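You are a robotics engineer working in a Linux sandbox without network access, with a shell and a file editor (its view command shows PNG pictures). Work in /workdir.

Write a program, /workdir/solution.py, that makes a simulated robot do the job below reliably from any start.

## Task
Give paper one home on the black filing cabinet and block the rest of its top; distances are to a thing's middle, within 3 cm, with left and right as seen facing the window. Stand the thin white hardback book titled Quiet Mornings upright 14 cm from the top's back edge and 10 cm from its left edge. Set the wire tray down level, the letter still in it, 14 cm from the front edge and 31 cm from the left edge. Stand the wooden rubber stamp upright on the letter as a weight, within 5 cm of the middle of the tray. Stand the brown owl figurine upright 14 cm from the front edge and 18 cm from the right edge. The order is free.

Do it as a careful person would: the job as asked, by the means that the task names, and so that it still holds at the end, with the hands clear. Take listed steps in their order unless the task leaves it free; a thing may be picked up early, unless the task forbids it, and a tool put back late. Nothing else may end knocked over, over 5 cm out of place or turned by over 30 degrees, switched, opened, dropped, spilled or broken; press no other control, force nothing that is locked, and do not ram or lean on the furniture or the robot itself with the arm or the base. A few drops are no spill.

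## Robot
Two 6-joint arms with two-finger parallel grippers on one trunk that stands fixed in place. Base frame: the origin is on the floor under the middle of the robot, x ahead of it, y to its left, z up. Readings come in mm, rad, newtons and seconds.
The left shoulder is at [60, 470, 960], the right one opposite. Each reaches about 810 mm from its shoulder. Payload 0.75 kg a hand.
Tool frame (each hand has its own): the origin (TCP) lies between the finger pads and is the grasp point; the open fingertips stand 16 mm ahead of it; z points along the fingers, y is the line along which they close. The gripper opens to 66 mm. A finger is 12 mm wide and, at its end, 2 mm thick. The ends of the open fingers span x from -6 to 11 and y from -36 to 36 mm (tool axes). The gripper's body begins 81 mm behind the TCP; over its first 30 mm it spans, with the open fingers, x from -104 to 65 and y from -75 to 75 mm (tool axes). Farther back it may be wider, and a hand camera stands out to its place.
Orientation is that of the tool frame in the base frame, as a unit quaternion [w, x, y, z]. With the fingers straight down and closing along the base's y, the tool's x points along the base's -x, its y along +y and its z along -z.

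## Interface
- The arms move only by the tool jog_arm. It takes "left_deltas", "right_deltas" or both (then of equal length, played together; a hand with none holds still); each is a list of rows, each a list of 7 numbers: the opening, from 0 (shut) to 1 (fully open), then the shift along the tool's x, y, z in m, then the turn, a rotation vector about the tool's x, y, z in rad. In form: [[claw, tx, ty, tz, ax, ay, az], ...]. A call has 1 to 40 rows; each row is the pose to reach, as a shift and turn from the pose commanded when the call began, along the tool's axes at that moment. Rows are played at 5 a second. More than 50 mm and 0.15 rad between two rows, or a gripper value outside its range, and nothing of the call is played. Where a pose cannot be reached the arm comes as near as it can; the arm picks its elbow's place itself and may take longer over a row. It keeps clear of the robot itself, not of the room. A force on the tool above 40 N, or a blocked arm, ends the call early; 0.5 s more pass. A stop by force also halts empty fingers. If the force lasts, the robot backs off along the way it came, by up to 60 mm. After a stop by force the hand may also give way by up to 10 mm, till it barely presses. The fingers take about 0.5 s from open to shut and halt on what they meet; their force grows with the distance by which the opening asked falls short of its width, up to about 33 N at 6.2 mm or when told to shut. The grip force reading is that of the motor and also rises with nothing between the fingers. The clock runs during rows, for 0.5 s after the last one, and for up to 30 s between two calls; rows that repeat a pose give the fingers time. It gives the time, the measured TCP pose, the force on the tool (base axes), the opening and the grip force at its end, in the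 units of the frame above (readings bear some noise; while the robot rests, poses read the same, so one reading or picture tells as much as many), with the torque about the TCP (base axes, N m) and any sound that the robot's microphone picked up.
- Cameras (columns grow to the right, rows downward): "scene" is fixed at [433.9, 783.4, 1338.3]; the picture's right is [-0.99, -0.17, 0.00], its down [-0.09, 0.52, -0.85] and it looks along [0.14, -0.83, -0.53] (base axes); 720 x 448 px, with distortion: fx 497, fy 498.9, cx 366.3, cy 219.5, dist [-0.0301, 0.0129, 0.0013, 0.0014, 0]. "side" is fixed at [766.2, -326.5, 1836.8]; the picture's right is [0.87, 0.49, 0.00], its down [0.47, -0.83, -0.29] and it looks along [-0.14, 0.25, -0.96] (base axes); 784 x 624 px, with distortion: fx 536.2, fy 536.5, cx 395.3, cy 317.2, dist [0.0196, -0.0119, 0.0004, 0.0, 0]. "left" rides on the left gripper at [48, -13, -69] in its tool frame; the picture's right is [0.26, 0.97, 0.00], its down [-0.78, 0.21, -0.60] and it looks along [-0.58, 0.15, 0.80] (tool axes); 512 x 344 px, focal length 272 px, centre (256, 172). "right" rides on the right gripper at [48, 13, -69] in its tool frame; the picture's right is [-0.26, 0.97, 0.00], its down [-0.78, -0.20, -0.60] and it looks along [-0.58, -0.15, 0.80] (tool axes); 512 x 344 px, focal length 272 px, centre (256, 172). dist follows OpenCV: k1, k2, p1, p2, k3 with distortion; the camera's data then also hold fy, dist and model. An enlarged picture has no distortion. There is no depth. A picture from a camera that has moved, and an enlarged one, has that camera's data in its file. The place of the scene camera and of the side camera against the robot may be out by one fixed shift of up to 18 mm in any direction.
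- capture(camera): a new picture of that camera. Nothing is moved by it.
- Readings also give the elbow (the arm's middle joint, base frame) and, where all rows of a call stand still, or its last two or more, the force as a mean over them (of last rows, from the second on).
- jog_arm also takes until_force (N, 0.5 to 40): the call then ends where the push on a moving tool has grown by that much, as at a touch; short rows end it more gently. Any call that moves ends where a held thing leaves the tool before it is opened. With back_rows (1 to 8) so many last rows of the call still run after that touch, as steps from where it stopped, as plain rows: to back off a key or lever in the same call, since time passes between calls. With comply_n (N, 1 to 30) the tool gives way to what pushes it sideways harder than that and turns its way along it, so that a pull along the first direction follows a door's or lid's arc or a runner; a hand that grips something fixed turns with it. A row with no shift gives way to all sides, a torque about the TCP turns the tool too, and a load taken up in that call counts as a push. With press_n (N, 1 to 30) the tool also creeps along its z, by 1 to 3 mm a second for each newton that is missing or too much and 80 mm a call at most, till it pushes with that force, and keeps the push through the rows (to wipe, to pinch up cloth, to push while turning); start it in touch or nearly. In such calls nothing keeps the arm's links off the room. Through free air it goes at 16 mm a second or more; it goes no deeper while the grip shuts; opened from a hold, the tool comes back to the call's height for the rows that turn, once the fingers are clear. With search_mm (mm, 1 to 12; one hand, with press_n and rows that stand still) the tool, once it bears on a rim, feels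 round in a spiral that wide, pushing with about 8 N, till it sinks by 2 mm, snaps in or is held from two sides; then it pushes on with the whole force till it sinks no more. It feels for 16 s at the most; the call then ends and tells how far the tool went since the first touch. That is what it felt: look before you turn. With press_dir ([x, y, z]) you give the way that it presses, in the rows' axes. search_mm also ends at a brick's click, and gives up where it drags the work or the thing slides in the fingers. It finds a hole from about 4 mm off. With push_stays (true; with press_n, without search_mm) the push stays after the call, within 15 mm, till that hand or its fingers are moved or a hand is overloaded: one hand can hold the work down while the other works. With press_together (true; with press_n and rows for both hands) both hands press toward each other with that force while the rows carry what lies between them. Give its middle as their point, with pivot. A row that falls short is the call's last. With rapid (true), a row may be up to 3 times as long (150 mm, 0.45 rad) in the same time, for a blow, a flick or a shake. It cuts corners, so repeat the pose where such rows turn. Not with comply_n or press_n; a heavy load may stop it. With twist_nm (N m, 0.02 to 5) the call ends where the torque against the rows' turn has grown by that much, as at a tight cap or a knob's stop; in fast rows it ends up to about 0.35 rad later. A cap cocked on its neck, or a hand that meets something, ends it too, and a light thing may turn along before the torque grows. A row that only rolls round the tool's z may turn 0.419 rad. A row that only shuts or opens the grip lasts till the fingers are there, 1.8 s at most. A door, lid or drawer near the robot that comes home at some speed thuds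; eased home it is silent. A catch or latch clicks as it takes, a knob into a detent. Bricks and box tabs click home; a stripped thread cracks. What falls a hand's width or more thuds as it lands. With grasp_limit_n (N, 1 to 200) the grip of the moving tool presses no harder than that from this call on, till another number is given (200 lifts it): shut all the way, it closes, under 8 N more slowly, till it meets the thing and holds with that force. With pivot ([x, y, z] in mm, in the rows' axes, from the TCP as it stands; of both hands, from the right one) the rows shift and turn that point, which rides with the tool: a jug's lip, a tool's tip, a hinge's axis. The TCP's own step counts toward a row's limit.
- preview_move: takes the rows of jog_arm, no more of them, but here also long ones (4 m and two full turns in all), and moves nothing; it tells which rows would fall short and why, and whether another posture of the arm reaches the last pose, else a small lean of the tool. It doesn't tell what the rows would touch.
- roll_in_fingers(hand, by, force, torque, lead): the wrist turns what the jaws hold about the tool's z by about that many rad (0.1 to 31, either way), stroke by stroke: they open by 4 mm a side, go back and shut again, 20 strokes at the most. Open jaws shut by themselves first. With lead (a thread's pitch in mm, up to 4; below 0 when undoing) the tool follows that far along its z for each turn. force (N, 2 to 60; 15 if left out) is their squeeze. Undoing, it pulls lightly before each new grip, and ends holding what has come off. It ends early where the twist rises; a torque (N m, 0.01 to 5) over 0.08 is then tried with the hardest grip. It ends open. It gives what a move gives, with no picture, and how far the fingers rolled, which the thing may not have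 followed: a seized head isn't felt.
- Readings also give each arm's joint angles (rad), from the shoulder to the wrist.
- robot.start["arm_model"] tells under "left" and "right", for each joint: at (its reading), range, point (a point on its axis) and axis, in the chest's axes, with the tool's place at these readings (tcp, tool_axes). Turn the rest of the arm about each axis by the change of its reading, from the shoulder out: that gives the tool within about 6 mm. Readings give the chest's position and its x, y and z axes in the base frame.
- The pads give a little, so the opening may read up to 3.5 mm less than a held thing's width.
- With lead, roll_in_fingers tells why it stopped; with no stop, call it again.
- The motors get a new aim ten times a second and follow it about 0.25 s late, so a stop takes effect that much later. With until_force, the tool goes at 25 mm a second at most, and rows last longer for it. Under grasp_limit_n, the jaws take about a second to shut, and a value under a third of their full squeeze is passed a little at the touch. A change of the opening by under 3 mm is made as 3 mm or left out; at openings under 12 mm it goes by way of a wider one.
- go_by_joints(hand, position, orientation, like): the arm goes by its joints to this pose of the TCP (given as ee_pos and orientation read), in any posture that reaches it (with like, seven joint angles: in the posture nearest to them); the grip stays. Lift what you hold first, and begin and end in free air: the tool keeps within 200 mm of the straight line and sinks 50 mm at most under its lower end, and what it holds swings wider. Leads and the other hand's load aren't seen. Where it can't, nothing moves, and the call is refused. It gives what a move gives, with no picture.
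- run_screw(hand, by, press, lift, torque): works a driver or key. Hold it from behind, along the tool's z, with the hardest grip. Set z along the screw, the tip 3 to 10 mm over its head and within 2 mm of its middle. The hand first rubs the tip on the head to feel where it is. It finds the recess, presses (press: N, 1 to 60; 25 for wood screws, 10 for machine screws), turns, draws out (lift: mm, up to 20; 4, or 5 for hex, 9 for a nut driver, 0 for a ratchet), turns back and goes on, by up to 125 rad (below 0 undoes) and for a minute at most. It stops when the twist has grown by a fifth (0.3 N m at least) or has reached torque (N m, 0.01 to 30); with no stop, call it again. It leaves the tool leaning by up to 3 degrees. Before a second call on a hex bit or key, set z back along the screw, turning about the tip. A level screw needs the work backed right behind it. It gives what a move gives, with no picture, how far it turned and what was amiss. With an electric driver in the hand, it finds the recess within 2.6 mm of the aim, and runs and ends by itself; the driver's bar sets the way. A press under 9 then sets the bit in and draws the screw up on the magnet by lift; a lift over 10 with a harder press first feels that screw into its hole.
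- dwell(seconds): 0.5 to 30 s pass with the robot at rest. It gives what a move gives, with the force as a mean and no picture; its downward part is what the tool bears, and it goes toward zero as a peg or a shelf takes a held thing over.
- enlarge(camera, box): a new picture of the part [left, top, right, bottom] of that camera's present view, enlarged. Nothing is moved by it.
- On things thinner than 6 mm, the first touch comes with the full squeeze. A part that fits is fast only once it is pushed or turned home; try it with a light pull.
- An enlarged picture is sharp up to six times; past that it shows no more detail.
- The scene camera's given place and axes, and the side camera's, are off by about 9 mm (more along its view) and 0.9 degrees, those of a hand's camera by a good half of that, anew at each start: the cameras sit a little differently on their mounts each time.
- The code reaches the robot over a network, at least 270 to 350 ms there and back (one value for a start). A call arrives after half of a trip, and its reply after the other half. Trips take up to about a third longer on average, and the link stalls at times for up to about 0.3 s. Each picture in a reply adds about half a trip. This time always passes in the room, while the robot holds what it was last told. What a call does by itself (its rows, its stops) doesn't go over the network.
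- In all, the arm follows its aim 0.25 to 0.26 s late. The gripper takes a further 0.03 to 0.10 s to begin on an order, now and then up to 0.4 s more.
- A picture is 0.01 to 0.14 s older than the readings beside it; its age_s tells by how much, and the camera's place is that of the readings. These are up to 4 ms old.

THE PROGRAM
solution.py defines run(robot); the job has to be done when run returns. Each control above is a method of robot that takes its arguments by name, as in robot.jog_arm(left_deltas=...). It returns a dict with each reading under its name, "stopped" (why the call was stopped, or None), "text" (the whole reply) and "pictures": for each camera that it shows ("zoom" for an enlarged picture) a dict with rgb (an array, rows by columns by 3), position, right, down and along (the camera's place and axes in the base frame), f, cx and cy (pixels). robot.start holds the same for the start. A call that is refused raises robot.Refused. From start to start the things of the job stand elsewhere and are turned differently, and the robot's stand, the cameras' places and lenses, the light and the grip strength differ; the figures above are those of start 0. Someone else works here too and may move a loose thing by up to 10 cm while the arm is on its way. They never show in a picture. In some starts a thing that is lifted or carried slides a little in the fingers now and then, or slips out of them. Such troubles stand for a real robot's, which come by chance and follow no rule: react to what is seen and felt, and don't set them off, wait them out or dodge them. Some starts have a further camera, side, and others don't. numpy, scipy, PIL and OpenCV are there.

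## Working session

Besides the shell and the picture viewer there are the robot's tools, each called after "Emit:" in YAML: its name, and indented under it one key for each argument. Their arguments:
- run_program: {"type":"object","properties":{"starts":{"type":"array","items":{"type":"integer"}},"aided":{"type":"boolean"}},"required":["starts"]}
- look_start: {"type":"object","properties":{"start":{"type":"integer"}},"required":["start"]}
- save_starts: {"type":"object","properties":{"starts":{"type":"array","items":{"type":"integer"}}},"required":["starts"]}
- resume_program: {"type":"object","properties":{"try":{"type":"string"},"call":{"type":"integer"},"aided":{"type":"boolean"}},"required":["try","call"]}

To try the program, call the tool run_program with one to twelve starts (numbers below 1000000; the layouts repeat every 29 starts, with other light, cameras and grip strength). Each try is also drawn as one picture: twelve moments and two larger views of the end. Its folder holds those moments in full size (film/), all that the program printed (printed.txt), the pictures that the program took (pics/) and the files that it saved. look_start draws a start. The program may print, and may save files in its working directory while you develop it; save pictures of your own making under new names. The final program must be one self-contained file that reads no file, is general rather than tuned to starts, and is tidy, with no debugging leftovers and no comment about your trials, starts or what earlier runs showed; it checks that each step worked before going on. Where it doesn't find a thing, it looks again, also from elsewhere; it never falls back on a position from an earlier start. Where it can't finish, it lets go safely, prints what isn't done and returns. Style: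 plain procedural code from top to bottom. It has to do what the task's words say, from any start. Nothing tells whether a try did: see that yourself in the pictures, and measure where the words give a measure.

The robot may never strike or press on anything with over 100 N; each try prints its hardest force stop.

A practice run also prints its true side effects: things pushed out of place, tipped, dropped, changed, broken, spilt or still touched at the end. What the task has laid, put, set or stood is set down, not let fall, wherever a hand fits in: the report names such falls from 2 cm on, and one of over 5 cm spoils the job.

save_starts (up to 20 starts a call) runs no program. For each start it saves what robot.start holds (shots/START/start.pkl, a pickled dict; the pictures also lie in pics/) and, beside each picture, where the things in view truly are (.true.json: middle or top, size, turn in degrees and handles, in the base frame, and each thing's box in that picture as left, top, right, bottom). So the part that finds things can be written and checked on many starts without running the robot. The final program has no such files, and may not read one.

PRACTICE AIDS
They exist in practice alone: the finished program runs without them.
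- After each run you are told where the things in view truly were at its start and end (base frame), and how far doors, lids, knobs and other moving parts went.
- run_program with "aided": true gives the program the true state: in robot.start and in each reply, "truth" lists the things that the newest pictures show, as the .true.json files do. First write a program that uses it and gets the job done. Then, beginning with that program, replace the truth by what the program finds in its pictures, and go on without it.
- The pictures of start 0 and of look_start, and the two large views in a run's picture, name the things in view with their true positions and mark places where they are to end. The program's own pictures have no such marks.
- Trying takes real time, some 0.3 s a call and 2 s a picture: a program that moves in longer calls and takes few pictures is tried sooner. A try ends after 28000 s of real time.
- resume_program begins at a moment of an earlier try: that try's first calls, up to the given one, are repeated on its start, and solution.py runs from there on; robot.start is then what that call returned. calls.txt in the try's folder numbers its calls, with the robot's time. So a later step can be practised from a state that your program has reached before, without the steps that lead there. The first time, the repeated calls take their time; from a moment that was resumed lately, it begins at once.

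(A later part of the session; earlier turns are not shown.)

```bash
cd /workdir/dev; cat build.sh; cat p1.py p2.py
```

```text
cd /workdir/dev; cat p1.py p2.py p3.py p4.py p5.py $@ > ../solution.py
from types import SimpleNamespace

import cv2
import numpy as np
from scipy.spatial import ConvexHull
from scipy.spatial.transform import Rotation

# Lengths are in mm, angles in rad, and a pose is a 4 x 4 matrix in the base frame.
HANDS = ("left", "right")
JOINTS = [0, 1, 3, 4, 5, 6]  # the readings' third joint is a fixed dummy
UP = np.array([0.0, 0.0, 1.0])
FULL_OPENING = 66.0
JOINT_LAG = np.array([0.003, 0.006, 0.002, 0.003, 0.003, 0.002])  # friction keeps a joint this far behind its aim,
LAG_PER_LOAD = np.array([0, 0.0018, 0.0013, 0, 0, 0])  # and this much more for each N m that it bears
TURN_ROUND = np.array([0.002, 0.003, 0.008, 0.002, 0.002, 0.002])  # the move over which the lag is built up
JOINT_GIVE = np.array([0, 0.005, 0.004, 0.01, 0.01, 0])  # each N m of a held weight bends a joint this far
# What an arm's readings may be out by, and the usual size of each of these errors.
OFFSETS, SAGS, CAMERA_TURN, CAMERA_SHIFT, BASE_TILT, BASE_SHIFT = np.split(np.arange(20), [6, 9, 12, 15, 17])
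ERROR_SPREAD = np.array([0.015] * 3 + [0.05] * 3 + [0.002, 0.003, 0.006] + [0.012] * 3 + [6.0] * 3 + [0.007] * 2 + [5.0] * 3)


class Trouble(Exception):
    """A step did not work."""


# ---------------------------------------------------------------- poses and kinematics

def pose(position=(0, 0, 0), turn=(0, 0, 0)):
    T = np.eye(4)
    T[:3, :3] = cv2.Rodrigues(np.array(turn, float))[0]
    T[:3, 3] = position
    return T


def turn_of(T):
    return Rotation.from_matrix(T[:3, :3]).as_rotvec()


def yaw_of(T):
    return np.arctan2(T[1, 0], T[0, 0])


def apply(T, points):
    return np.asarray(points, float) @ T[:3, :3].T + T[:3, 3]


def inv(T):
    return np.linalg.inv(T)


def length(v):
    return np.linalg.norm(v, axis=-1)


def wrap(angle):
    return (angle + np.pi) % (2 * np.pi) - np.pi


def blend(A, B, part):
    """The pose that lies this part of the way from A to B."""
    T = pose(turn=part * turn_of(B @ inv(A))) @ A
    T[:3, 3] = A[:3, 3] + part * (B[:3, 3] - A[:3, 3])
    return T


def given_camera(picture):
    """A camera's pose as the robot gives it: x right, y down, z along."""
    axes = np.transpose([picture["right"], picture["down"], picture["along"]])
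    return pose(picture["position"], Rotation.from_matrix(axes).as_rotvec())


def read_arm(start, hand):
    """The arm's joint axes and tool pose in the base frame, at the start's joint readings."""
    model = start["arm_model"][hand]
    chest = pose(start["chest position"], Rotation.from_matrix(np.transpose(start["chest axes"])).as_rotvec())
    axes = np.array(model["axis"])[JOINTS] @ chest[:3, :3].T
    tool = chest @ pose(model["tcp"], Rotation.from_matrix(np.transpose(model["tool_axes"])).as_rotvec())
    return SimpleNamespace(
        at=np.array(model["at"])[JOINTS], limits=np.array(model["range"])[JOINTS],
        points=apply(chest, np.array(model["point"])[JOINTS]), axes=axes / length(axes)[:, None],
        tool=tool, mount=inv(tool) @ given_camera(start["pictures"][hand]), errors=np.zeros(len(ERROR_SPREAD)),
        shake=np.zeros(6), opening=FULL_OPENING, side=np.zeros(6), weight=0.0)


def forward(arm, q):
    """The tool's pose, and a point on each joint's axis and its direction, at joint angles q."""
    T, points, axes = np.eye(4), [], []
    for point, axis, angle in zip(arm.points, arm.axes, q - arm.at):
        points.append(apply(T, point))
        axes.append(T[:3, :3] @ axis)
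        step = pose(turn=axis * angle)
        step[:3, 3] = point - step[:3, :3] @ point
        T = T @ step
    return T @ arm.tool, np.array(points), np.array(axes)


def gravity_load(arm, q):
    """Rough torques (N m) of the arm's own weight on the shoulder, elbow and wrist."""
    tool, points, axes = forward(arm, q)
    middles = np.array([points[1] + points[2], points[2] + points[4], points[4] + tool[:3, 3]]) / 2
    return np.array([axes[j] @ np.cross(np.sum(middles[k:] - points[j], axis=0), -0.008 * UP)
                     for k, j in enumerate((1, 2, 4))])


def true_forward(arm, q):
    """As forward, but for where the arm really is when its joints read q."""
    angles = q + arm.errors[OFFSETS]
    angles[[1, 2, 4]] += arm.errors[SAGS] * gravity_load(arm, q)
    tool, points, axes = forward(arm, angles)
    base = pose(arm.points[0] + arm.errors[BASE_SHIFT], (*arm.errors[BASE_TILT], 0)) @ pose(-arm.points[0])
    return base @ tool, apply(base, points), axes @ base[:3, :3].T


def true_tool(arm):
    return true_forward(arm, arm.q)[0]


# ---------------------------------------------------------------- motion

def note(w, reply):
    """Keep the readings of a reply."""
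    for hand, arm in w.arms.items():
        arm.q = np.array(reply[hand + "_joint angles"])[JOINTS]
        arm.gap = reply[hand + "_opening"]
        arm.force = np.array(reply[hand + "_wrist_force"])
    return reply["stopped"]


def jog(w, deltas):
    """Play these rows; tell of a stop."""
    try:
        return note(w, w.robot.jog_arm(**deltas))
    except w.robot.Refused as refusal:
        raise Trouble(f"a move was refused: {refusal}") from refusal


def lead(arm, q, side, weight):
    """How far beyond q the soft joints must be aimed, against friction on this side and a held weight (N)."""
    tool, points, axes = forward(arm, q)
    held = np.sum(axes * np.cross(tool[:3, 3] - points, weight * UP), axis=1) / 1000
    load = np.abs(held)
    load[[1, 2, 4]] += np.abs(gravity_load(arm, q))
    return side * (JOINT_LAG + load * LAG_PER_LOAD) + held * JOINT_GIVE


def play(w, aims):
    """Aim the arms at equally long lists of joint angles, of which the first is the present aim; tell of a stop."""
    aims = {hand: [forward(w.arms[hand], q)[0] for q in each] for hand, each in aims.items()}
    rows = {hand: poses[:1] for hand, poses in aims.items()}
    for k in range(1, min(map(len, aims.values()))):
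        steps = [inv(poses[k - 1]) @ poses[k] for poses in aims.values()]
        parts = int(max(max(length(T[:3, 3]) / 48, length(turn_of(T)) / 0.14) for T in steps)) + 1
        for hand, poses in aims.items():
            rows[hand] += [blend(poses[k - 1], poses[k], (i + 1) / parts) for i in range(parts)]
    for first in range(0, min(map(len, rows.values())) - 1, 40):
        deltas = {}
        for hand, poses in rows.items():
            steps = [inv(poses[first]) @ T for T in poses[first + 1:first + 41]]
            claw = w.arms[hand].opening / FULL_OPENING
            deltas[hand + "_deltas"] = [[claw, *(T[:3, 3] / 1000).tolist(), *turn_of(T).tolist()] for T in steps]
        stopped = jog(w, deltas)
        if stopped:
            for hand in aims:  # a stop sets the aim to where the arm is
                w.arms[hand].side, w.arms[hand].weight = np.zeros(6), 0.0
            return stopped
    return None


def run_through(w, paths):
    """Run the arms through equally long lists of joint angles; tell of a stop."""
    aims = {}
    for hand, path in paths.items():
        arm = w.arms[hand]
        aims[hand] = [arm.q + lead(arm, arm.q, arm.side, arm.weight)]
        for q, step in zip(path, np.diff([arm.q, *path], axis=0)):
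            arm.side = np.clip(arm.side + np.clip(step / TURN_ROUND, -0.6, 0.6), -1, 1)
            if abs(path[-1][2] - arm.q[2]) < 0.003:  # the friction of both then reads as the least force
                arm.side[2] = arm.side[1]
            aims[hand].append(q + lead(arm, q, arm.side, arm.weight))
    return play(w, aims)


def eased(count):
    part = np.arange(1, count + 1) / count
    return part * part * (3 - 2 * part)


def bear(w, hands, weight):
    """Let the resting arms share this weight (N), and take the strain of friction out of their joints."""
    aims = {}
    for hand in hands:
        arm = w.arms[hand]
        before = lead(arm, arm.q, arm.side, arm.weight)
        arm.side, arm.weight = np.zeros(6), weight / len(hands)
        aims[hand] = arm.q + np.linspace(before, lead(arm, arm.q, arm.side, arm.weight), 5)
    if play(w, aims):
        raise Trouble("a resting arm was stopped")


# ---------------------------------------------------------------- shapes

def grid(*axes):
    return np.stack(np.meshgrid(*axes, indexing="ij"), axis=-1).reshape(-1, len(axes))


def steps_to(limit, step):
    return np.arange(-int(limit / step), int(limit / step) + 1) * step


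def block(half_x, half_y, bottom, top):
    return np.array([(i * half_x, j * half_y, z) for i in (-1, 1) for j in (-1, 1) for z in (bottom, top)], float)


def turned(profile):
    """The corners of a round body, from its (radius, height) profile."""
    angles = np.arange(24) * np.pi / 12
    return np.array([(r * np.cos(a), r * np.sin(a), z) for r, z in profile for a in angles])


def spread_along(a, b, spacing):
    """Points spread over a line, each with the stretch of the line that it stands for."""
    count = max(1, round(length(b - a) / spacing))
    return [(a + (k + 0.5) / count * (b - a), (b - a) / count) for k in range(count)]


def solid(pieces, channel, spacing, lowest=-np.inf):
    """A shape of convex pieces that stands out by being higher in this channel of a picture."""
    samples, planes = [], []
    for corners in pieces:
        hull = ConvexHull(corners)
        planes.append(np.unique(hull.equations.round(5), axis=0))
        for face, neighbours in enumerate(hull.neighbors):
            for other in neighbours[neighbours > face]:
                normals = hull.equations[[face, other], :3]
                a, b = corners[np.intersect1d(hull.simplices[face], hull.simplices[other])]
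                if normals[0] @ normals[1] < 0.9999:
                    samples += [(point, step, *normals) for point, step in spread_along(a, b, spacing) if point[2] > lowest]
    points, steps, first, second = np.transpose(samples, (1, 0, 2))
    return SimpleNamespace(points=points, steps=steps, faces=(first, second), planes=planes, channel=channel)


def wirework(lines, spacing):
    """A shape of thin bright wires."""
    samples = [sample for a, b in np.array(lines, float) for sample in spread_along(a, b, spacing)]
    points, steps = np.transpose(samples, (1, 0, 2))
    return SimpleNamespace(points=points, steps=steps, faces=None, planes=[], channel="light")


def finger_corners(gap):
    """The corners of the two fingers in the tool frame."""
    return [np.array([(x, side * (gap / 2 + y), z) for x, y, z in FINGER]) for side in (-1, 1)]


FINGER = [(8.4, -0.15, 16), (-1.2, -0.15, 16), (8.4, 2.5, 16), (-1.2, 2.5, 16),
          (17.6, 7.7, -60), (-29.3, 7.7, -60), (23.1, 37.5, -60), (-29.3, 37.5, -60)]
TOP_HEIGHT, TOP_DEPTH, TOP_WIDTH = 780.0, 510.0, 790.0
BOOK_DEPTH, BOOK_THICKNESS, BOOK_HEIGHT = 160.0, 22.0, 246.0
TRAY_X, TRAY_Y, RIM_HEIGHT, TRAY_FLOOR = 122.0, 172.5, 75.0, 4.5  # to the middle of the wires; the front is open
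KNOB_HEIGHT, KNOB_RADIUS = 63.0, 15.0
OWL_NECK, OWL_HEAD = 78.0, 87.0
SHAPES = {
    "cabinet": solid([block(TOP_DEPTH / 2, TOP_WIDTH / 2, -300, -2)], "dark", 12, -100),
    "book": solid([block(BOOK_DEPTH / 2, BOOK_THICKNESS / 2, 0, BOOK_HEIGHT)], "light", 6),
    "letter": solid([block(108, 139.7, -0.2, 0)], "light", 8),
    "tray": wirework(
        [[(-TRAY_X + 10, y, z), (TRAY_X - 10, y, z)] for y in (-TRAY_Y, TRAY_Y) for z in (TRAY_FLOOR, RIM_HEIGHT)]
        + [[(x, -TRAY_Y + 10, z), (x, TRAY_Y - 10, z)]
           for x, z in ((TRAY_X, RIM_HEIGHT), (TRAY_X, TRAY_FLOOR), (-TRAY_X, TRAY_FLOOR))]
        + [[(x, y, 12), (x, y, RIM_HEIGHT - 8)] for x in (-TRAY_X, -40, 40) for y in (-TRAY_Y, TRAY_Y)], 8),
    "stamp": solid([block(31, 15, 1, 20), turned([(9.3, 16), (6.2, 54)]),
                    turned([(KNOB_RADIUS * np.sin(a), KNOB_HEIGHT + KNOB_RADIUS * np.cos(a))
                            for a in np.linspace(0.2, 2.7, 9)])], "wood", 4),
    "owl": solid([turned([(26, 0), (26, 7), (20, 9)]), turned([(18.5, 5), (30, 37), (27.5, 62), (20.5, 77)]),
                  turned([(21.8, 69), (24, 87.5), (13, 99), (3, 102)])], "brown", 4),
}
TRAY_SPACE = solid([block(TRAY_X + 15, TRAY_Y + 15, -10, RIM_HEIGHT + 8)], "light", 50)
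HAND_BODY = np.vstack([grid(np.linspace(-104, 65, 8), np.linspace(-75, 75, 7), [-81, -111]),
                       grid([35, 72], [-35, 0, 35], [-58]), grid([-130, 60], [-40, 0, 40], [-140]),
                       grid([-40, 40], [-40, 40], [-170, -200, -230])])
HAND_SPACE = solid([HAND_BODY, np.vstack(finger_corners(FULL_OPENING))], "dark", 50)


# ---------------------------------------------------------------- pictures

def develop(w, hand, picture):
    """Prepare a hand camera's picture for measuring."""
    arm = w.arms[hand]
    red, green, blue = cv2.split(cv2.GaussianBlur(np.float32(picture["rgb"]), (0, 0), 0.7))
    light = (red + green + blue) / 3 + 12
    unlit = np.minimum(cv2.morphologyEx(red, cv2.MORPH_OPEN, np.ones((7, 7))), 1.8 * np.percentile(red, 35) + 8)
    return SimpleNamespace(
        hand=hand, q=arm.q, load=gravity_load(arm, arm.q), fingers=finger_corners(arm.gap), rgb=picture["rgb"],
        mount=inv(forward(arm, arm.q)[0]) @ given_camera(picture), shake=arm.shake.copy(), doubt=1.0, edges={},
        other_hand=[(HAND_SPACE, true_tool(other)) for other in w.arms.values() if other is not arm],
        f=picture["f"], centre=np.array([picture["cx"], picture["cy"]]) - 0.5, size=np.array(light.shape[::-1]),
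        channels={"light": light, "dark": -unlit, "brown": red - blue - 0.3 * light,
                  "wood": red - blue - 0.9 * np.maximum(light - 140, 0)})


def locate(w, pic):
    """Set a picture's tool and camera pose from the arm's calibration, and mask the fingers in it."""
    arm = w.arms[pic.hand]
    tool, pic.points, pic.axes = true_forward(arm, pic.q)
    pic.tool = tool @ pose(pic.shake[3:], pic.shake[:3])
    pic.camera = pic.tool @ pic.mount @ pose(arm.errors[CAMERA_SHIFT], arm.errors[CAMERA_TURN])
    pic.clear = np.zeros(pic.size[::-1], np.uint8)
    pic.clear[3:-3, 3:-3] = 1
    for corners in pic.fingers:
        hull = cv2.convexHull(np.int32(pixels(pic, apply(pic.tool, corners))))
        cv2.fillConvexPoly(pic.clear, hull, 0)
        cv2.polylines(pic.clear, [hull], True, 0, 11)
    return pic


def pixels(pic, points):
    seen = (points - pic.camera[:3, 3]) @ pic.camera[:3, :3]
    return pic.centre + pic.f * seen[..., :2] / np.maximum(seen[..., 2:], 1.0)


def look_up(image, spots, *layer):
    """An image's values at these pixels; those outside it take the value of its border."""
    return image[(*layer, np.clip(spots[..., 1] + 0.5, 0, image.shape[-2] - 1).astype(int),
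                  np.clip(spots[..., 0] + 0.5, 0, image.shape[-1] - 1).astype(int))]


def behind(shape, eye, points):
    """Which points the shape hides from the eye; all in the shape's own frame."""
    hidden = np.zeros(len(points), bool)
    for planes in shape.planes:
        height = planes[:, :3] @ eye + planes[:, 3] + 0.6
        rate = (points - eye) @ planes[:, :3].T
        cut = -height / np.where(np.abs(rate) < 1e-9, 1e-9, rate)
        enter, leave = np.where(rate < 0, cut, 0).max(1), np.where(rate >= 0, cut, 1).min(1)
        hidden |= enter < leave
    return hidden


def outline(shape, T, pic, blockers=()):
    """The visible outline of a shape at pose T: points, inward normals in the picture, and lengths in pixels."""
    eye = apply(inv(T), pic.camera[:3, 3])
    points, steps = shape.points, shape.steps
    inward = np.cross(steps, points - eye)
    if shape.faces:
        facing = [np.sum(normals * (eye - points), axis=1) > 0 for normals in shape.faces]
        chosen = np.flatnonzero(facing[0] != facing[1])
        chosen = chosen[~behind(shape, eye, 2 * points[chosen] - eye)]
        inward *= -np.sign(np.sum(inward * sum(shape.faces), axis=1, keepdims=True))
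        points, steps, inward = points[chosen], steps[chosen], inward[chosen]
    points, steps, inward = apply(T, points), steps @ T[:3, :3].T, inward @ T[:3, :3].T
    keep = (points - pic.camera[:3, 3]) @ pic.camera[:3, 2] > 20
    for other, place in [*blockers, *pic.other_hand]:
        keep &= ~behind(other, apply(inv(place), pic.camera[:3, 3]), apply(inv(place), points))
    points, steps, normals = points[keep], steps[keep], inward[keep] @ pic.camera[:3, :2]
    spans = length(pixels(pic, points + steps / 2) - pixels(pic, points - steps / 2))
    return points, normals / (length(normals)[:, None] + 1e-9), spans


def edge_maps(pic, channel, slack):
    """For 16 directions, how near each pixel is to an edge at which the channel rises that way."""
    if (channel, slack) not in pic.edges:
        image, light = (cv2.GaussianBlur(pic.channels[each], (0, 0), 1.0) for each in (channel, "light"))
        dx, dy = cv2.Sobel(image, cv2.CV_32F, 1, 0) / 8, cv2.Sobel(image, cv2.CV_32F, 0, 1) / 8
        strength, angle = np.minimum(np.hypot(dx, dy) / light / 0.06, 1) ** 2 * pic.clear, np.arctan2(dy, dx)
        maps = []
        for k in range(16):
            near = np.float32(strength * np.clip((np.cos(angle - k * np.pi / 8) - 0.85) / 0.11, 0, 1))
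            near = cv2.GaussianBlur(cv2.dilate(near, np.ones((slack, slack))), (0, 0), slack / 3)
            maps.append((near - 0.7 * cv2.blur(near, (61, 61))) * pic.clear)
        pic.edges = {(channel, slack): np.int8(100 * np.array(maps))}
    return pic.edges[channel, slack]


def match(pic, shape, T, moves, slack, blockers=()):
    """For each move (in the base frame) of the shape from T: its outline's length on edges, and its length in view."""
    points, normals, spans = outline(shape, T, pic, blockers)
    stride = len(spans) // 40 + 1
    points, normals, spans = points[::stride], normals[::stride], np.float32(np.minimum(spans[::stride], 8) * stride)
    points = np.float32(np.vstack([points.T, np.ones(len(points))]))
    lens = np.array([[pic.f, 0, pic.centre[0], 0], [0, pic.f, pic.centre[1], 0], [0, 0, 1, 0]]) @ inv(pic.camera)
    directions = np.round(np.arctan2(normals[:, 1], normals[:, 0]) * 8 / np.pi).astype(int) % 16
    lengths = []
    for some in np.array_split(moves, len(moves) // 4000 + 1):
        seen = np.float32(lens @ some) @ points
        spots = np.moveaxis(seen[:, :2] / np.maximum(seen[:, 2:], 1), 1, 2)
        lengths.append([look_up(edge_maps(pic, shape.channel, slack), spots, directions) @ spans / 100, look_up(pic.clear, spots) @ spans])
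    return np.hstack(lengths)


def measure(pic, shape, T, reach, blockers=()):
    """Find the edges within reach (pixels) of a shape's outline."""
    points, normals, spans = outline(shape, T, pic, blockers)
    spots = pixels(pic, points)
    keep = look_up(pic.clear, spots) > 0
    points, normals, spans, spots = points[keep], normals[keep], np.minimum(spans[keep], 8), spots[keep]
    found, shifts, contrast = np.zeros(len(points), bool), np.zeros(len(points)), np.zeros(len(points))
    if len(points):
        distance = np.median(length(points - pic.camera[:3, 3]))
        half = 2 if shape.faces else max(4, round(9 * pic.f / distance))  # half the edge's or wire's width, in half pixels
        offsets = np.arange(-2 * reach - half - 1, 2 * reach + half + 2) / 2
        line = spots[:, None] + offsets[:, None] * normals[:, None]
        across = normals[:, None, ::-1] * [1, -1]
        profile, light = (np.mean([cv2.remap(pic.channels[each], np.float32(line + k * across), None, cv2.INTER_LINEAR,
                                             borderMode=cv2.BORDER_REPLICATE) for k in (-1.5, 0, 1.5)], axis=0)
                          for each in (shape.channel, "light"))
        before, middle, after = profile[:, :-2 * half], profile[:, half:-half], profile[:, 2 * half:]
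        rise = after - before if shape.faces else middle - (before + after) / 2 - np.abs(after - before) / 4
        low, peak, high, offsets = rise[:, :-2], rise[:, 1:-1], rise[:, 2:], offsets[half + 1:-half - 1]
        contrasts = peak / light[:, half + 1:-half - 1] * (peak >= np.maximum(low, high))
        best = np.arange(len(points)), np.argmax(contrasts * np.exp(-0.5 * (offsets / reach) ** 2), axis=1)
        contrast = contrasts[best]
        found = contrast > 0.06
        shifts = offsets[best[1]] + 0.25 * (low - high)[best] / np.minimum((low - 2 * peak + high)[best], -1e-9)
    return SimpleNamespace(
        points=apply(inv(T), points[found]), spots=(spots + shifts[:, None] * normals)[found], normals=normals[found],
        weights=(spans / 8 * np.minimum(contrast / 0.25, 1))[found],
        in_view=spans.sum(), on_edge=spans[found & (np.abs(shifts) < 1.5 + reach / 4)].sum())


def misfit(pic, marks, T):
    """How far (pixels) the marks lie off the outline, and how that changes with a small turn and shift of the shape."""
    points = apply(T, marks.points)
    seen = apply(inv(pic.camera), points)
    slope = np.column_stack([marks.normals, -np.sum(marks.normals * seen[:, :2], axis=1) / seen[:, 2]])
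    slope = (slope * pic.f / seen[:, 2:]) @ pic.camera[:3, :3].T
    return np.sum((pixels(pic, points) - marks.spots) * marks.normals, axis=1), np.hstack([np.cross(points, slope), slope])


def screws(axes, points):
    """As columns, the motions (turn, shift of the origin) of turning about these axes through these points."""
    return np.hstack([axes, np.cross(points, axes)]).T


def slides(axes):
    return np.hstack([np.zeros_like(axes), axes]).T
```

```bash
cd /workdir/dev; cat p3.py p4.py
```

```text
# ---------------------------------------------------------------- fitting the shapes to the pictures

AHEAD = pose((620, 0, TOP_HEIGHT))  # the middle of the space in which the cabinet is looked for
YAW_RANGE = {"cabinet": 0.06, "book": 1.5, "letter": 0.75, "tray": 0.75, "stamp": 1.5, "owl": 0.0}  # how far to search either way
SHAKE_SPREAD = np.array([0.003] * 3 + [1.2] * 3)  # what the calibration leaves unexplained in one picture


def freedoms(w, name):
    """As columns, the ways in which a thing can lie differently: between the fingers, or else on a level top."""
    axes, foot = w.things[name][:3, :3].T, w.things[name][None, :3, 3]
    if name == w.held == "book":
        return np.hstack([slides(axes[[0, 2]]), screws(axes[[1]], foot)])
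    if name == w.held:
        return np.hstack([slides(np.eye(3)), screws(np.eye(3), foot)])
    shifts = slides(np.eye(3)[:3 if name == "letter" else 2])
    return shifts if name == "owl" else np.hstack([shifts, screws(UP[None], foot)])


def error_motions(pic):
    """As columns, how the camera moves with each of the arm's errors."""
    joints, axes = screws(pic.axes, pic.points), pic.camera[:3, :3].T
    return np.hstack([joints, joints[:, [1, 2, 4]] * pic.load, screws(axes, pic.camera[None, :3, 3]), slides(axes),
                      screws(np.eye(3)[:2], pic.points[:1]), slides(np.eye(3))])


def moved(T, motion):
    """The pose T after a small motion (turn, shift of the origin)."""
    return pose(T[:3, 3] + motion[3:] + np.cross(motion[:3], T[:3, 3]), turn_of(pose(turn=motion[:3]) @ T))


def blockers_of(w, name):
    """The shapes that may hide a thing's outline, with their poses."""
    shapes = SHAPES | {"tray": TRAY_SPACE} if name == "cabinet" else SHAPES
    return [(shapes[other], T) for other, T in w.things.items() if other not in (name, "cabinet", "letter")]


def fit(w, pics, free, reaches, silhouettes=()):
    """Adjust the free things' poses till their outlines lie on the edges; with silhouettes, the arms' errors too."""
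    columns, count = {}, 0
    sizes = [(name, freedoms(w, name).shape[1]) for name in free] + [(k, 6) for k in range(len(pics))]
    for key, size in sizes + [(pic.hand, len(ERROR_SPREAD)) for pic in silhouettes]:
        columns[key], count = np.arange(count, count + size), count + size
    for reach in reaches:
        normal, gradient = np.zeros((count, count)), np.zeros(count)

        def add(keys, slopes, misses, weights):
            index = np.concatenate([columns[key] for key in keys])
            normal[np.ix_(index, index)] += slopes.T @ (slopes * weights[:, None])
            gradient[index] += slopes.T @ (misses * weights)

        def add_outline(pic, shape, T, blockers, motions):
            marks = measure(pic, shape, T, reach, blockers)
            misses, slopes = misfit(pic, marks, T)
            weights = marks.weights / (1 + (misses / (0.3 * reach)) ** 2) / (0.5 + 0.15 * reach) ** 2
            add(motions, slopes @ np.hstack(list(motions.values())), misses, weights)

        for k, pic in enumerate(pics):
            axes = pic.tool[:3, :3].T
            camera = {k: -np.hstack([screws(axes, pic.tool[None, :3, 3]), slides(axes)])}
            if silhouettes:
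                camera[pic.hand] = -error_motions(pic)
            for name, T in w.things.items():
                own = {name: freedoms(w, name)} if name in free else {}
                add_outline(pic, SHAPES[name], T, blockers_of(w, name), camera | own)
            add([k], np.eye(6), pic.shake, (pic.doubt * SHAKE_SPREAD) ** -2)
        for pic in silhouettes:
            on_mount = np.isin(np.arange(len(ERROR_SPREAD)), [CAMERA_TURN, CAMERA_SHIFT])
            add_outline(pic, pic.shape, pic.tool, (), {pic.hand: -error_motions(pic) * on_mount})
            add([pic.hand], np.eye(len(ERROR_SPREAD)), w.arms[pic.hand].errors, ERROR_SPREAD ** -2)
        for name in free:
            slopes = freedoms(w, name)
            add([name], np.eye(slopes.shape[1]), np.zeros(slopes.shape[1]), np.where(slopes[:3].any(axis=0), 0.2, 20.0) ** -2)
        step = -np.linalg.solve(normal, gradient)
        for name in free:
            w.things[name] = moved(w.things[name], freedoms(w, name) @ step[columns[name]])
        for pic in silhouettes:
            w.arms[pic.hand].errors += step[columns[pic.hand]]
        for k, pic in enumerate(pics):
            pic.shake += step[columns[k]]
        for pic in [*pics, *silhouettes]:
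            locate(w, pic)


def poses(positions, turns):
    """Many poses at once."""
    T = np.tile(np.eye(4), (max(len(positions), len(turns)), 1, 1))
    T[:, :3, :3], T[:, :3, 3] = Rotation.from_rotvec(turns).as_matrix(), positions
    return T


def finger_silhouette(w, pics):
    """One picture of a hand's fingers, which are all that stays dark in all its pictures; sets the camera's shift by it."""
    pic = SimpleNamespace(**vars(pics[0]))
    pic.shape, pic.fingers, pic.shake, pic.edges = solid(pic.fingers, "dark", 1.5, -25), [], np.zeros(6), {}
    light = np.max([each.channels["light"] for each in pics], axis=0)
    pic.channels = {"light": light, "dark": -light}
    locate(w, pic)
    shifts = grid(*[steps_to(18, 1.5)] * 3)
    scores = match(pic, pic.shape, pic.tool, poses(-shifts @ pic.camera[:3, :3].T, np.zeros((1, 3))), 7)[0]
    w.arms[pic.hand].errors[CAMERA_SHIFT] = shifts[scores.argmax()]
    return locate(w, pic)


def find_cabinet(w, pics):
    """Search at once for the cabinet's top ahead of the robot and for the errors of both wrists."""
    places = poses(grid(steps_to(120, 20), steps_to(180, 20), [0]), np.zeros((1, 3)))
    errors = grid(*[steps_to(0.1, 0.025)] * 3)
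    scores = {hand: np.zeros((len(places), len(errors))) for hand in HANDS}
    for pic in pics:
        undo = np.eye(4)
        for axis, point, angles in zip(pic.axes[3:], pic.points[3:], errors.T):
            undo = pose(point) @ poses(np.zeros((1, 3)), -angles[:, None] * axis) @ pose(-point) @ undo
        scores[pic.hand] += match(pic, SHAPES["cabinet"], AHEAD, (undo @ places[:, None]).reshape(-1, 4, 4), 13)[0].reshape(len(places), -1)
    best = sum(score.max(axis=1) for score in scores.values()).argmax()
    w.things["cabinet"] = places[best] @ AHEAD
    for hand, score in scores.items():
        w.arms[hand].errors[OFFSETS[3:]] = errors[score[best].argmax()]
    for pic in pics:
        locate(w, pic)


def search(w, name, pics, middle, extent, slack):
    """Put a thing where, within this extent of the middle, its outline lies best on the pictures' edges."""
    shape, step = SHAPES[name], 0.8 * slack + 1
    fine_yaws = steps_to(min(YAW_RANGE[name], 0.19), step / length(shape.points[:, :2]).max())
    small = poses(*np.hsplit(grid(steps_to(52, step), steps_to(52, step), [0], [0], [0], fine_yaws), 2))
    best = (-np.inf, None)
    for x, y, yaw in grid(steps_to(extent[0] + 50, 100), steps_to(extent[1] + 50, 100), steps_to(YAW_RANGE[name], 0.35)):
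        T = middle @ pose((x, y, 0), (0, 0, yaw))
        moves = pose(T[:3, 3]) @ small @ pose(-T[:3, 3])
        on_edge, in_view = sum(match(pic, shape, T, moves, slack, blockers_of(w, name)) for pic in pics)
        scores = on_edge / np.sqrt(in_view + 100)
        if name != "cabinet" and "cabinet" in w.things:
            middles = np.abs(inv(w.things["cabinet"]) @ moves @ T)[:, :2, 3]
            scores[np.any(middles > (TOP_DEPTH / 2 + 5, TOP_WIDTH / 2 + 5), axis=1)] = -1
        twin = {"owl": "stamp", "stamp": "owl"}.get(name)
        if twin in w.things:
            scores[length((moves @ T - w.things[twin])[:, :2, 3]) < 45] = -1
        if scores.max() > best[0]:
            best = (scores.max(), moves[scores.argmax()] @ T)
    w.things[name] = best[1]


def support(w, name, pics):
    """The share of a thing's visible outline that lies on edges, and that outline's length in pixels."""
    marks = [measure(pic, SHAPES[name], w.things[name], 3, blockers_of(w, name)) for pic in pics]
    in_view = sum(each.in_view for each in marks)
    return sum(each.on_edge for each in marks) / (in_view + 1), in_view


# ---------------------------------------------------------------- reach and room

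WRIST = (0, 0, -200)  # in the tool frame
OBSTACLES = SHAPES | {"tray": solid([block(TRAY_X + 3, 3, 0, RIM_HEIGHT + 3) + (0, y, 0) for y in (-TRAY_Y, TRAY_Y)]
                                    + [block(3, TRAY_Y, 0, RIM_HEIGHT + 3) + (TRAY_X, 0, 0)], "light", 50)}


def aim(point, heading, pitch, roll=0.0):
    """A tool pose whose fingers point this way and this far below level; with no roll, the camera is underneath."""
    return pose(point, (0, 0, heading)) @ pose(turn=(0, np.pi / 2 + pitch, 0)) @ pose(turn=(0, 0, roll))


def bearing(arm, point):
    """The direction of a point as seen from the arm's shoulder."""
    return np.arctan2(point[1] - arm.points[0][1], point[0] - arm.points[0][0])


def leeway(arm, q):
    """How far the joints are from the ends of their ranges."""
    return min(np.min(q - arm.limits[:, 0]), np.min(arm.limits[:, 1] - q))


def solve(arm, T, near=None):
    """The joint readings that put the true tool at T, with the elbow up and the wrist bent; None if out of reach."""
    wrist = apply(T, WRIST)
    if length(wrist - arm.points[1]) > 600:
        return None
    q = np.array([bearing(arm, wrist) * arm.axes[0][2], 0.3, 1.0, 0.0, 1.0, 0.0]) if near is None else np.array(near)
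    for _ in range(40):
        tool, points, axes = true_forward(arm, q)
        shift, turn = wrist - apply(tool, WRIST), turn_of(T @ inv(tool))
        if length(shift) < 0.05 and length(turn) < 3e-4:
            return q if leeway(arm, q) > 0.003 and q[4] > 0.08 else None
        slopes = np.hstack([np.cross(axes, apply(tool, WRIST) - points) / 300, axes]).T
        step = np.linalg.solve(slopes.T @ slopes + 1e-4 * np.eye(6), slopes.T @ np.hstack([shift / 300, turn]))
        q = q + step / max(1, 2 * np.abs(step[:3]).max(), np.abs(step[3:]).max())
        if q[4] < 0:
            q[3:] = q[3] + np.pi, -q[4], q[5] + np.pi
        q = wrap(q)
    return None


def distance_to(name, T, points):
    """About how far the nearest of the points is from the thing at pose T."""
    points = apply(inv(T), points)
    return min((points @ planes[:, :3].T + planes[:, 3]).max(axis=1).min() for planes in OBSTACLES[name].planes)


def room(w, hand, q, things, gripped=None):
    """How far the hand and forearm stay from the top, the window and the things; the fingers may touch the gripped one."""
    arm = w.arms[hand]
    tool, joints, _ = true_forward(arm, q)
    body = np.vstack([apply(tool, HAND_BODY), np.linspace(joints[2], joints[4], 8) - 35 * UP])
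    corners = np.vstack(finger_corners(FULL_OPENING)).reshape(4, 4, 3)
    fingers = apply(tool, np.linspace(corners[::2], corners[1::2], 6).reshape(-1, 3))
    both = np.vstack([body, fingers])
    on_top = apply(inv(things["cabinet"]), both)
    gaps = [on_top[:, 2].min() - 10, body[:, 2].min() - TOP_HEIGHT - 12, TOP_DEPTH / 2 + 20 - on_top[:, 0].max()]
    return min(gaps + [distance_to(name, T, body if name == gripped else both)
                       for name, T in things.items() if name not in ("cabinet", "letter")])


def stretch(arm, tool):
    """How far the wrist is from the shoulder."""
    return length(apply(tool, WRIST) - arm.points[1])


def move(w, lay_paths):
    """Run the paths that lay_paths gives from where the arms are. On a stretched arm friction alone can read as a
    force that stops it; only then is the move taken up again."""
    for _ in range(8):
        paths = lay_paths()
        weight = sum(w.arms[hand].weight for hand in paths)
        stopped = run_through(w, paths)
        if not stopped:
            return
        if "force" not in stopped or max(stretch(w.arms[hand], true_tool(w.arms[hand])) for hand in paths) < 480:
            break
        bear(w, paths, weight)
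    raise Trouble(f"an arm was {stopped}")


def travel(w, goals):
    """Swing the empty hands to these joint angles, over the things if these are in the way."""
    def lay_paths():
        count = int(max(np.max(np.abs(q - w.arms[hand].q) / [0.05, 0.04, 0.06, 0.1, 0.1, 0.1]) for hand, q in goals.items())) + 6
        arch = np.outer(np.sin(np.pi * np.arange(1, count + 1) / count), [0, -1, 0, 0, 0, 0])
        paths = {}
        for hand, goal in goals.items():
            paths[hand] = w.arms[hand].q + np.outer(eased(count), goal - w.arms[hand].q)
            if "cabinet" in w.things:
                paths[hand] = max((paths[hand] + rise * arch for rise in (0, 0.1, 0.2, 0.35, 0.5)),
                                  key=lambda path: sum(min(room(w, hand, q, w.things), 35) for q in path))
        return paths

    for hand in goals:
        w.arms[hand].shake = np.zeros(6)
    move(w, lay_paths)


def spare_shoulder(arm, T):
    """The pose T, shifted a little outward if a stretched arm then lifts by its elbow alone: under a load, the
    friction of a rising shoulder reads as a push."""
    heading = bearing(arm, T[:3, 3])
    for shift in range(15) if stretch(arm, T) > 480 else ():
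        shifted = pose((shift * np.cos(heading), shift * np.sin(heading), 0)) @ T
        q = solve(arm, shifted, arm.q)
        if q is not None and q[1] > arm.q[1] - 0.001:
            return shifted
    return T


def glide(w, goals):
    """Move the tools slowly and in straight lines to these poses."""
    def lay_paths():
        starts = {hand: true_tool(w.arms[hand]) for hand in goals}
        ends = {hand: spare_shoulder(w.arms[hand], T) if w.held in ("book", "owl") else T for hand, T in goals.items()}
        steps = [inv(starts[hand]) @ T for hand, T in ends.items()]
        count = int(max(length(T[:3, 3]) + 200 * length(turn_of(T)) for T in steps) / 8) + 6
        paths = {hand: [w.arms[hand].q] for hand in goals}
        for hand, path in paths.items():
            for part in eased(count):
                path.append(solve(w.arms[hand], blend(starts[hand], ends[hand], part), path[-1]))
                if path[-1] is None:
                    raise Trouble(f"the {hand} hand cannot reach along its way")
        return {hand: path[1:] for hand, path in paths.items()}

    move(w, lay_paths)


def settle(w, goals, within):
    """Glide to these poses, and make up for what the soft joints leave of the move."""
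    for _ in range(5):
        if max(length((true_tool(w.arms[hand]) - T)[:3, 3]) for hand, T in goals.items()) > within:
            glide(w, goals)


def heights(w, hands):
    return np.array([true_tool(w.arms[hand])[2, 3] for hand in hands])


def touch_down(w, hands, drop):
    """Lower the hands by about this much in short steps, till what they hold stands and they no longer follow."""
    standing, behind_aim = heights(w, hands) - drop, np.zeros(len(hands))
    for _ in range(25):
        before = heights(w, hands)
        if (before - standing).max() < -4 or np.all(behind_aim > 9 + 2 * np.maximum(before - standing - 3, 0)):
            break
        glide(w, {hand: pose(-6 * UP) @ true_tool(w.arms[hand]) for hand in hands})
        behind_aim = np.maximum(behind_aim + heights(w, hands) - (before - 6), 0)


def set_fingers(w, hands, opening, rows=4):
    """Bring the fingers to this opening in even steps, with the arms at rest."""
    deltas = {}
    for hand in hands:
        arm = w.arms[hand]
        openings = np.clip(np.linspace(arm.gap, opening, rows + 1)[1:], 0, FULL_OPENING)
        deltas[hand + "_deltas"] = [[float(each / FULL_OPENING), 0, 0, 0, 0, 0, 0] for each in [*openings, opening, opening]]
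        arm.opening = opening
    jog(w, deltas)
```

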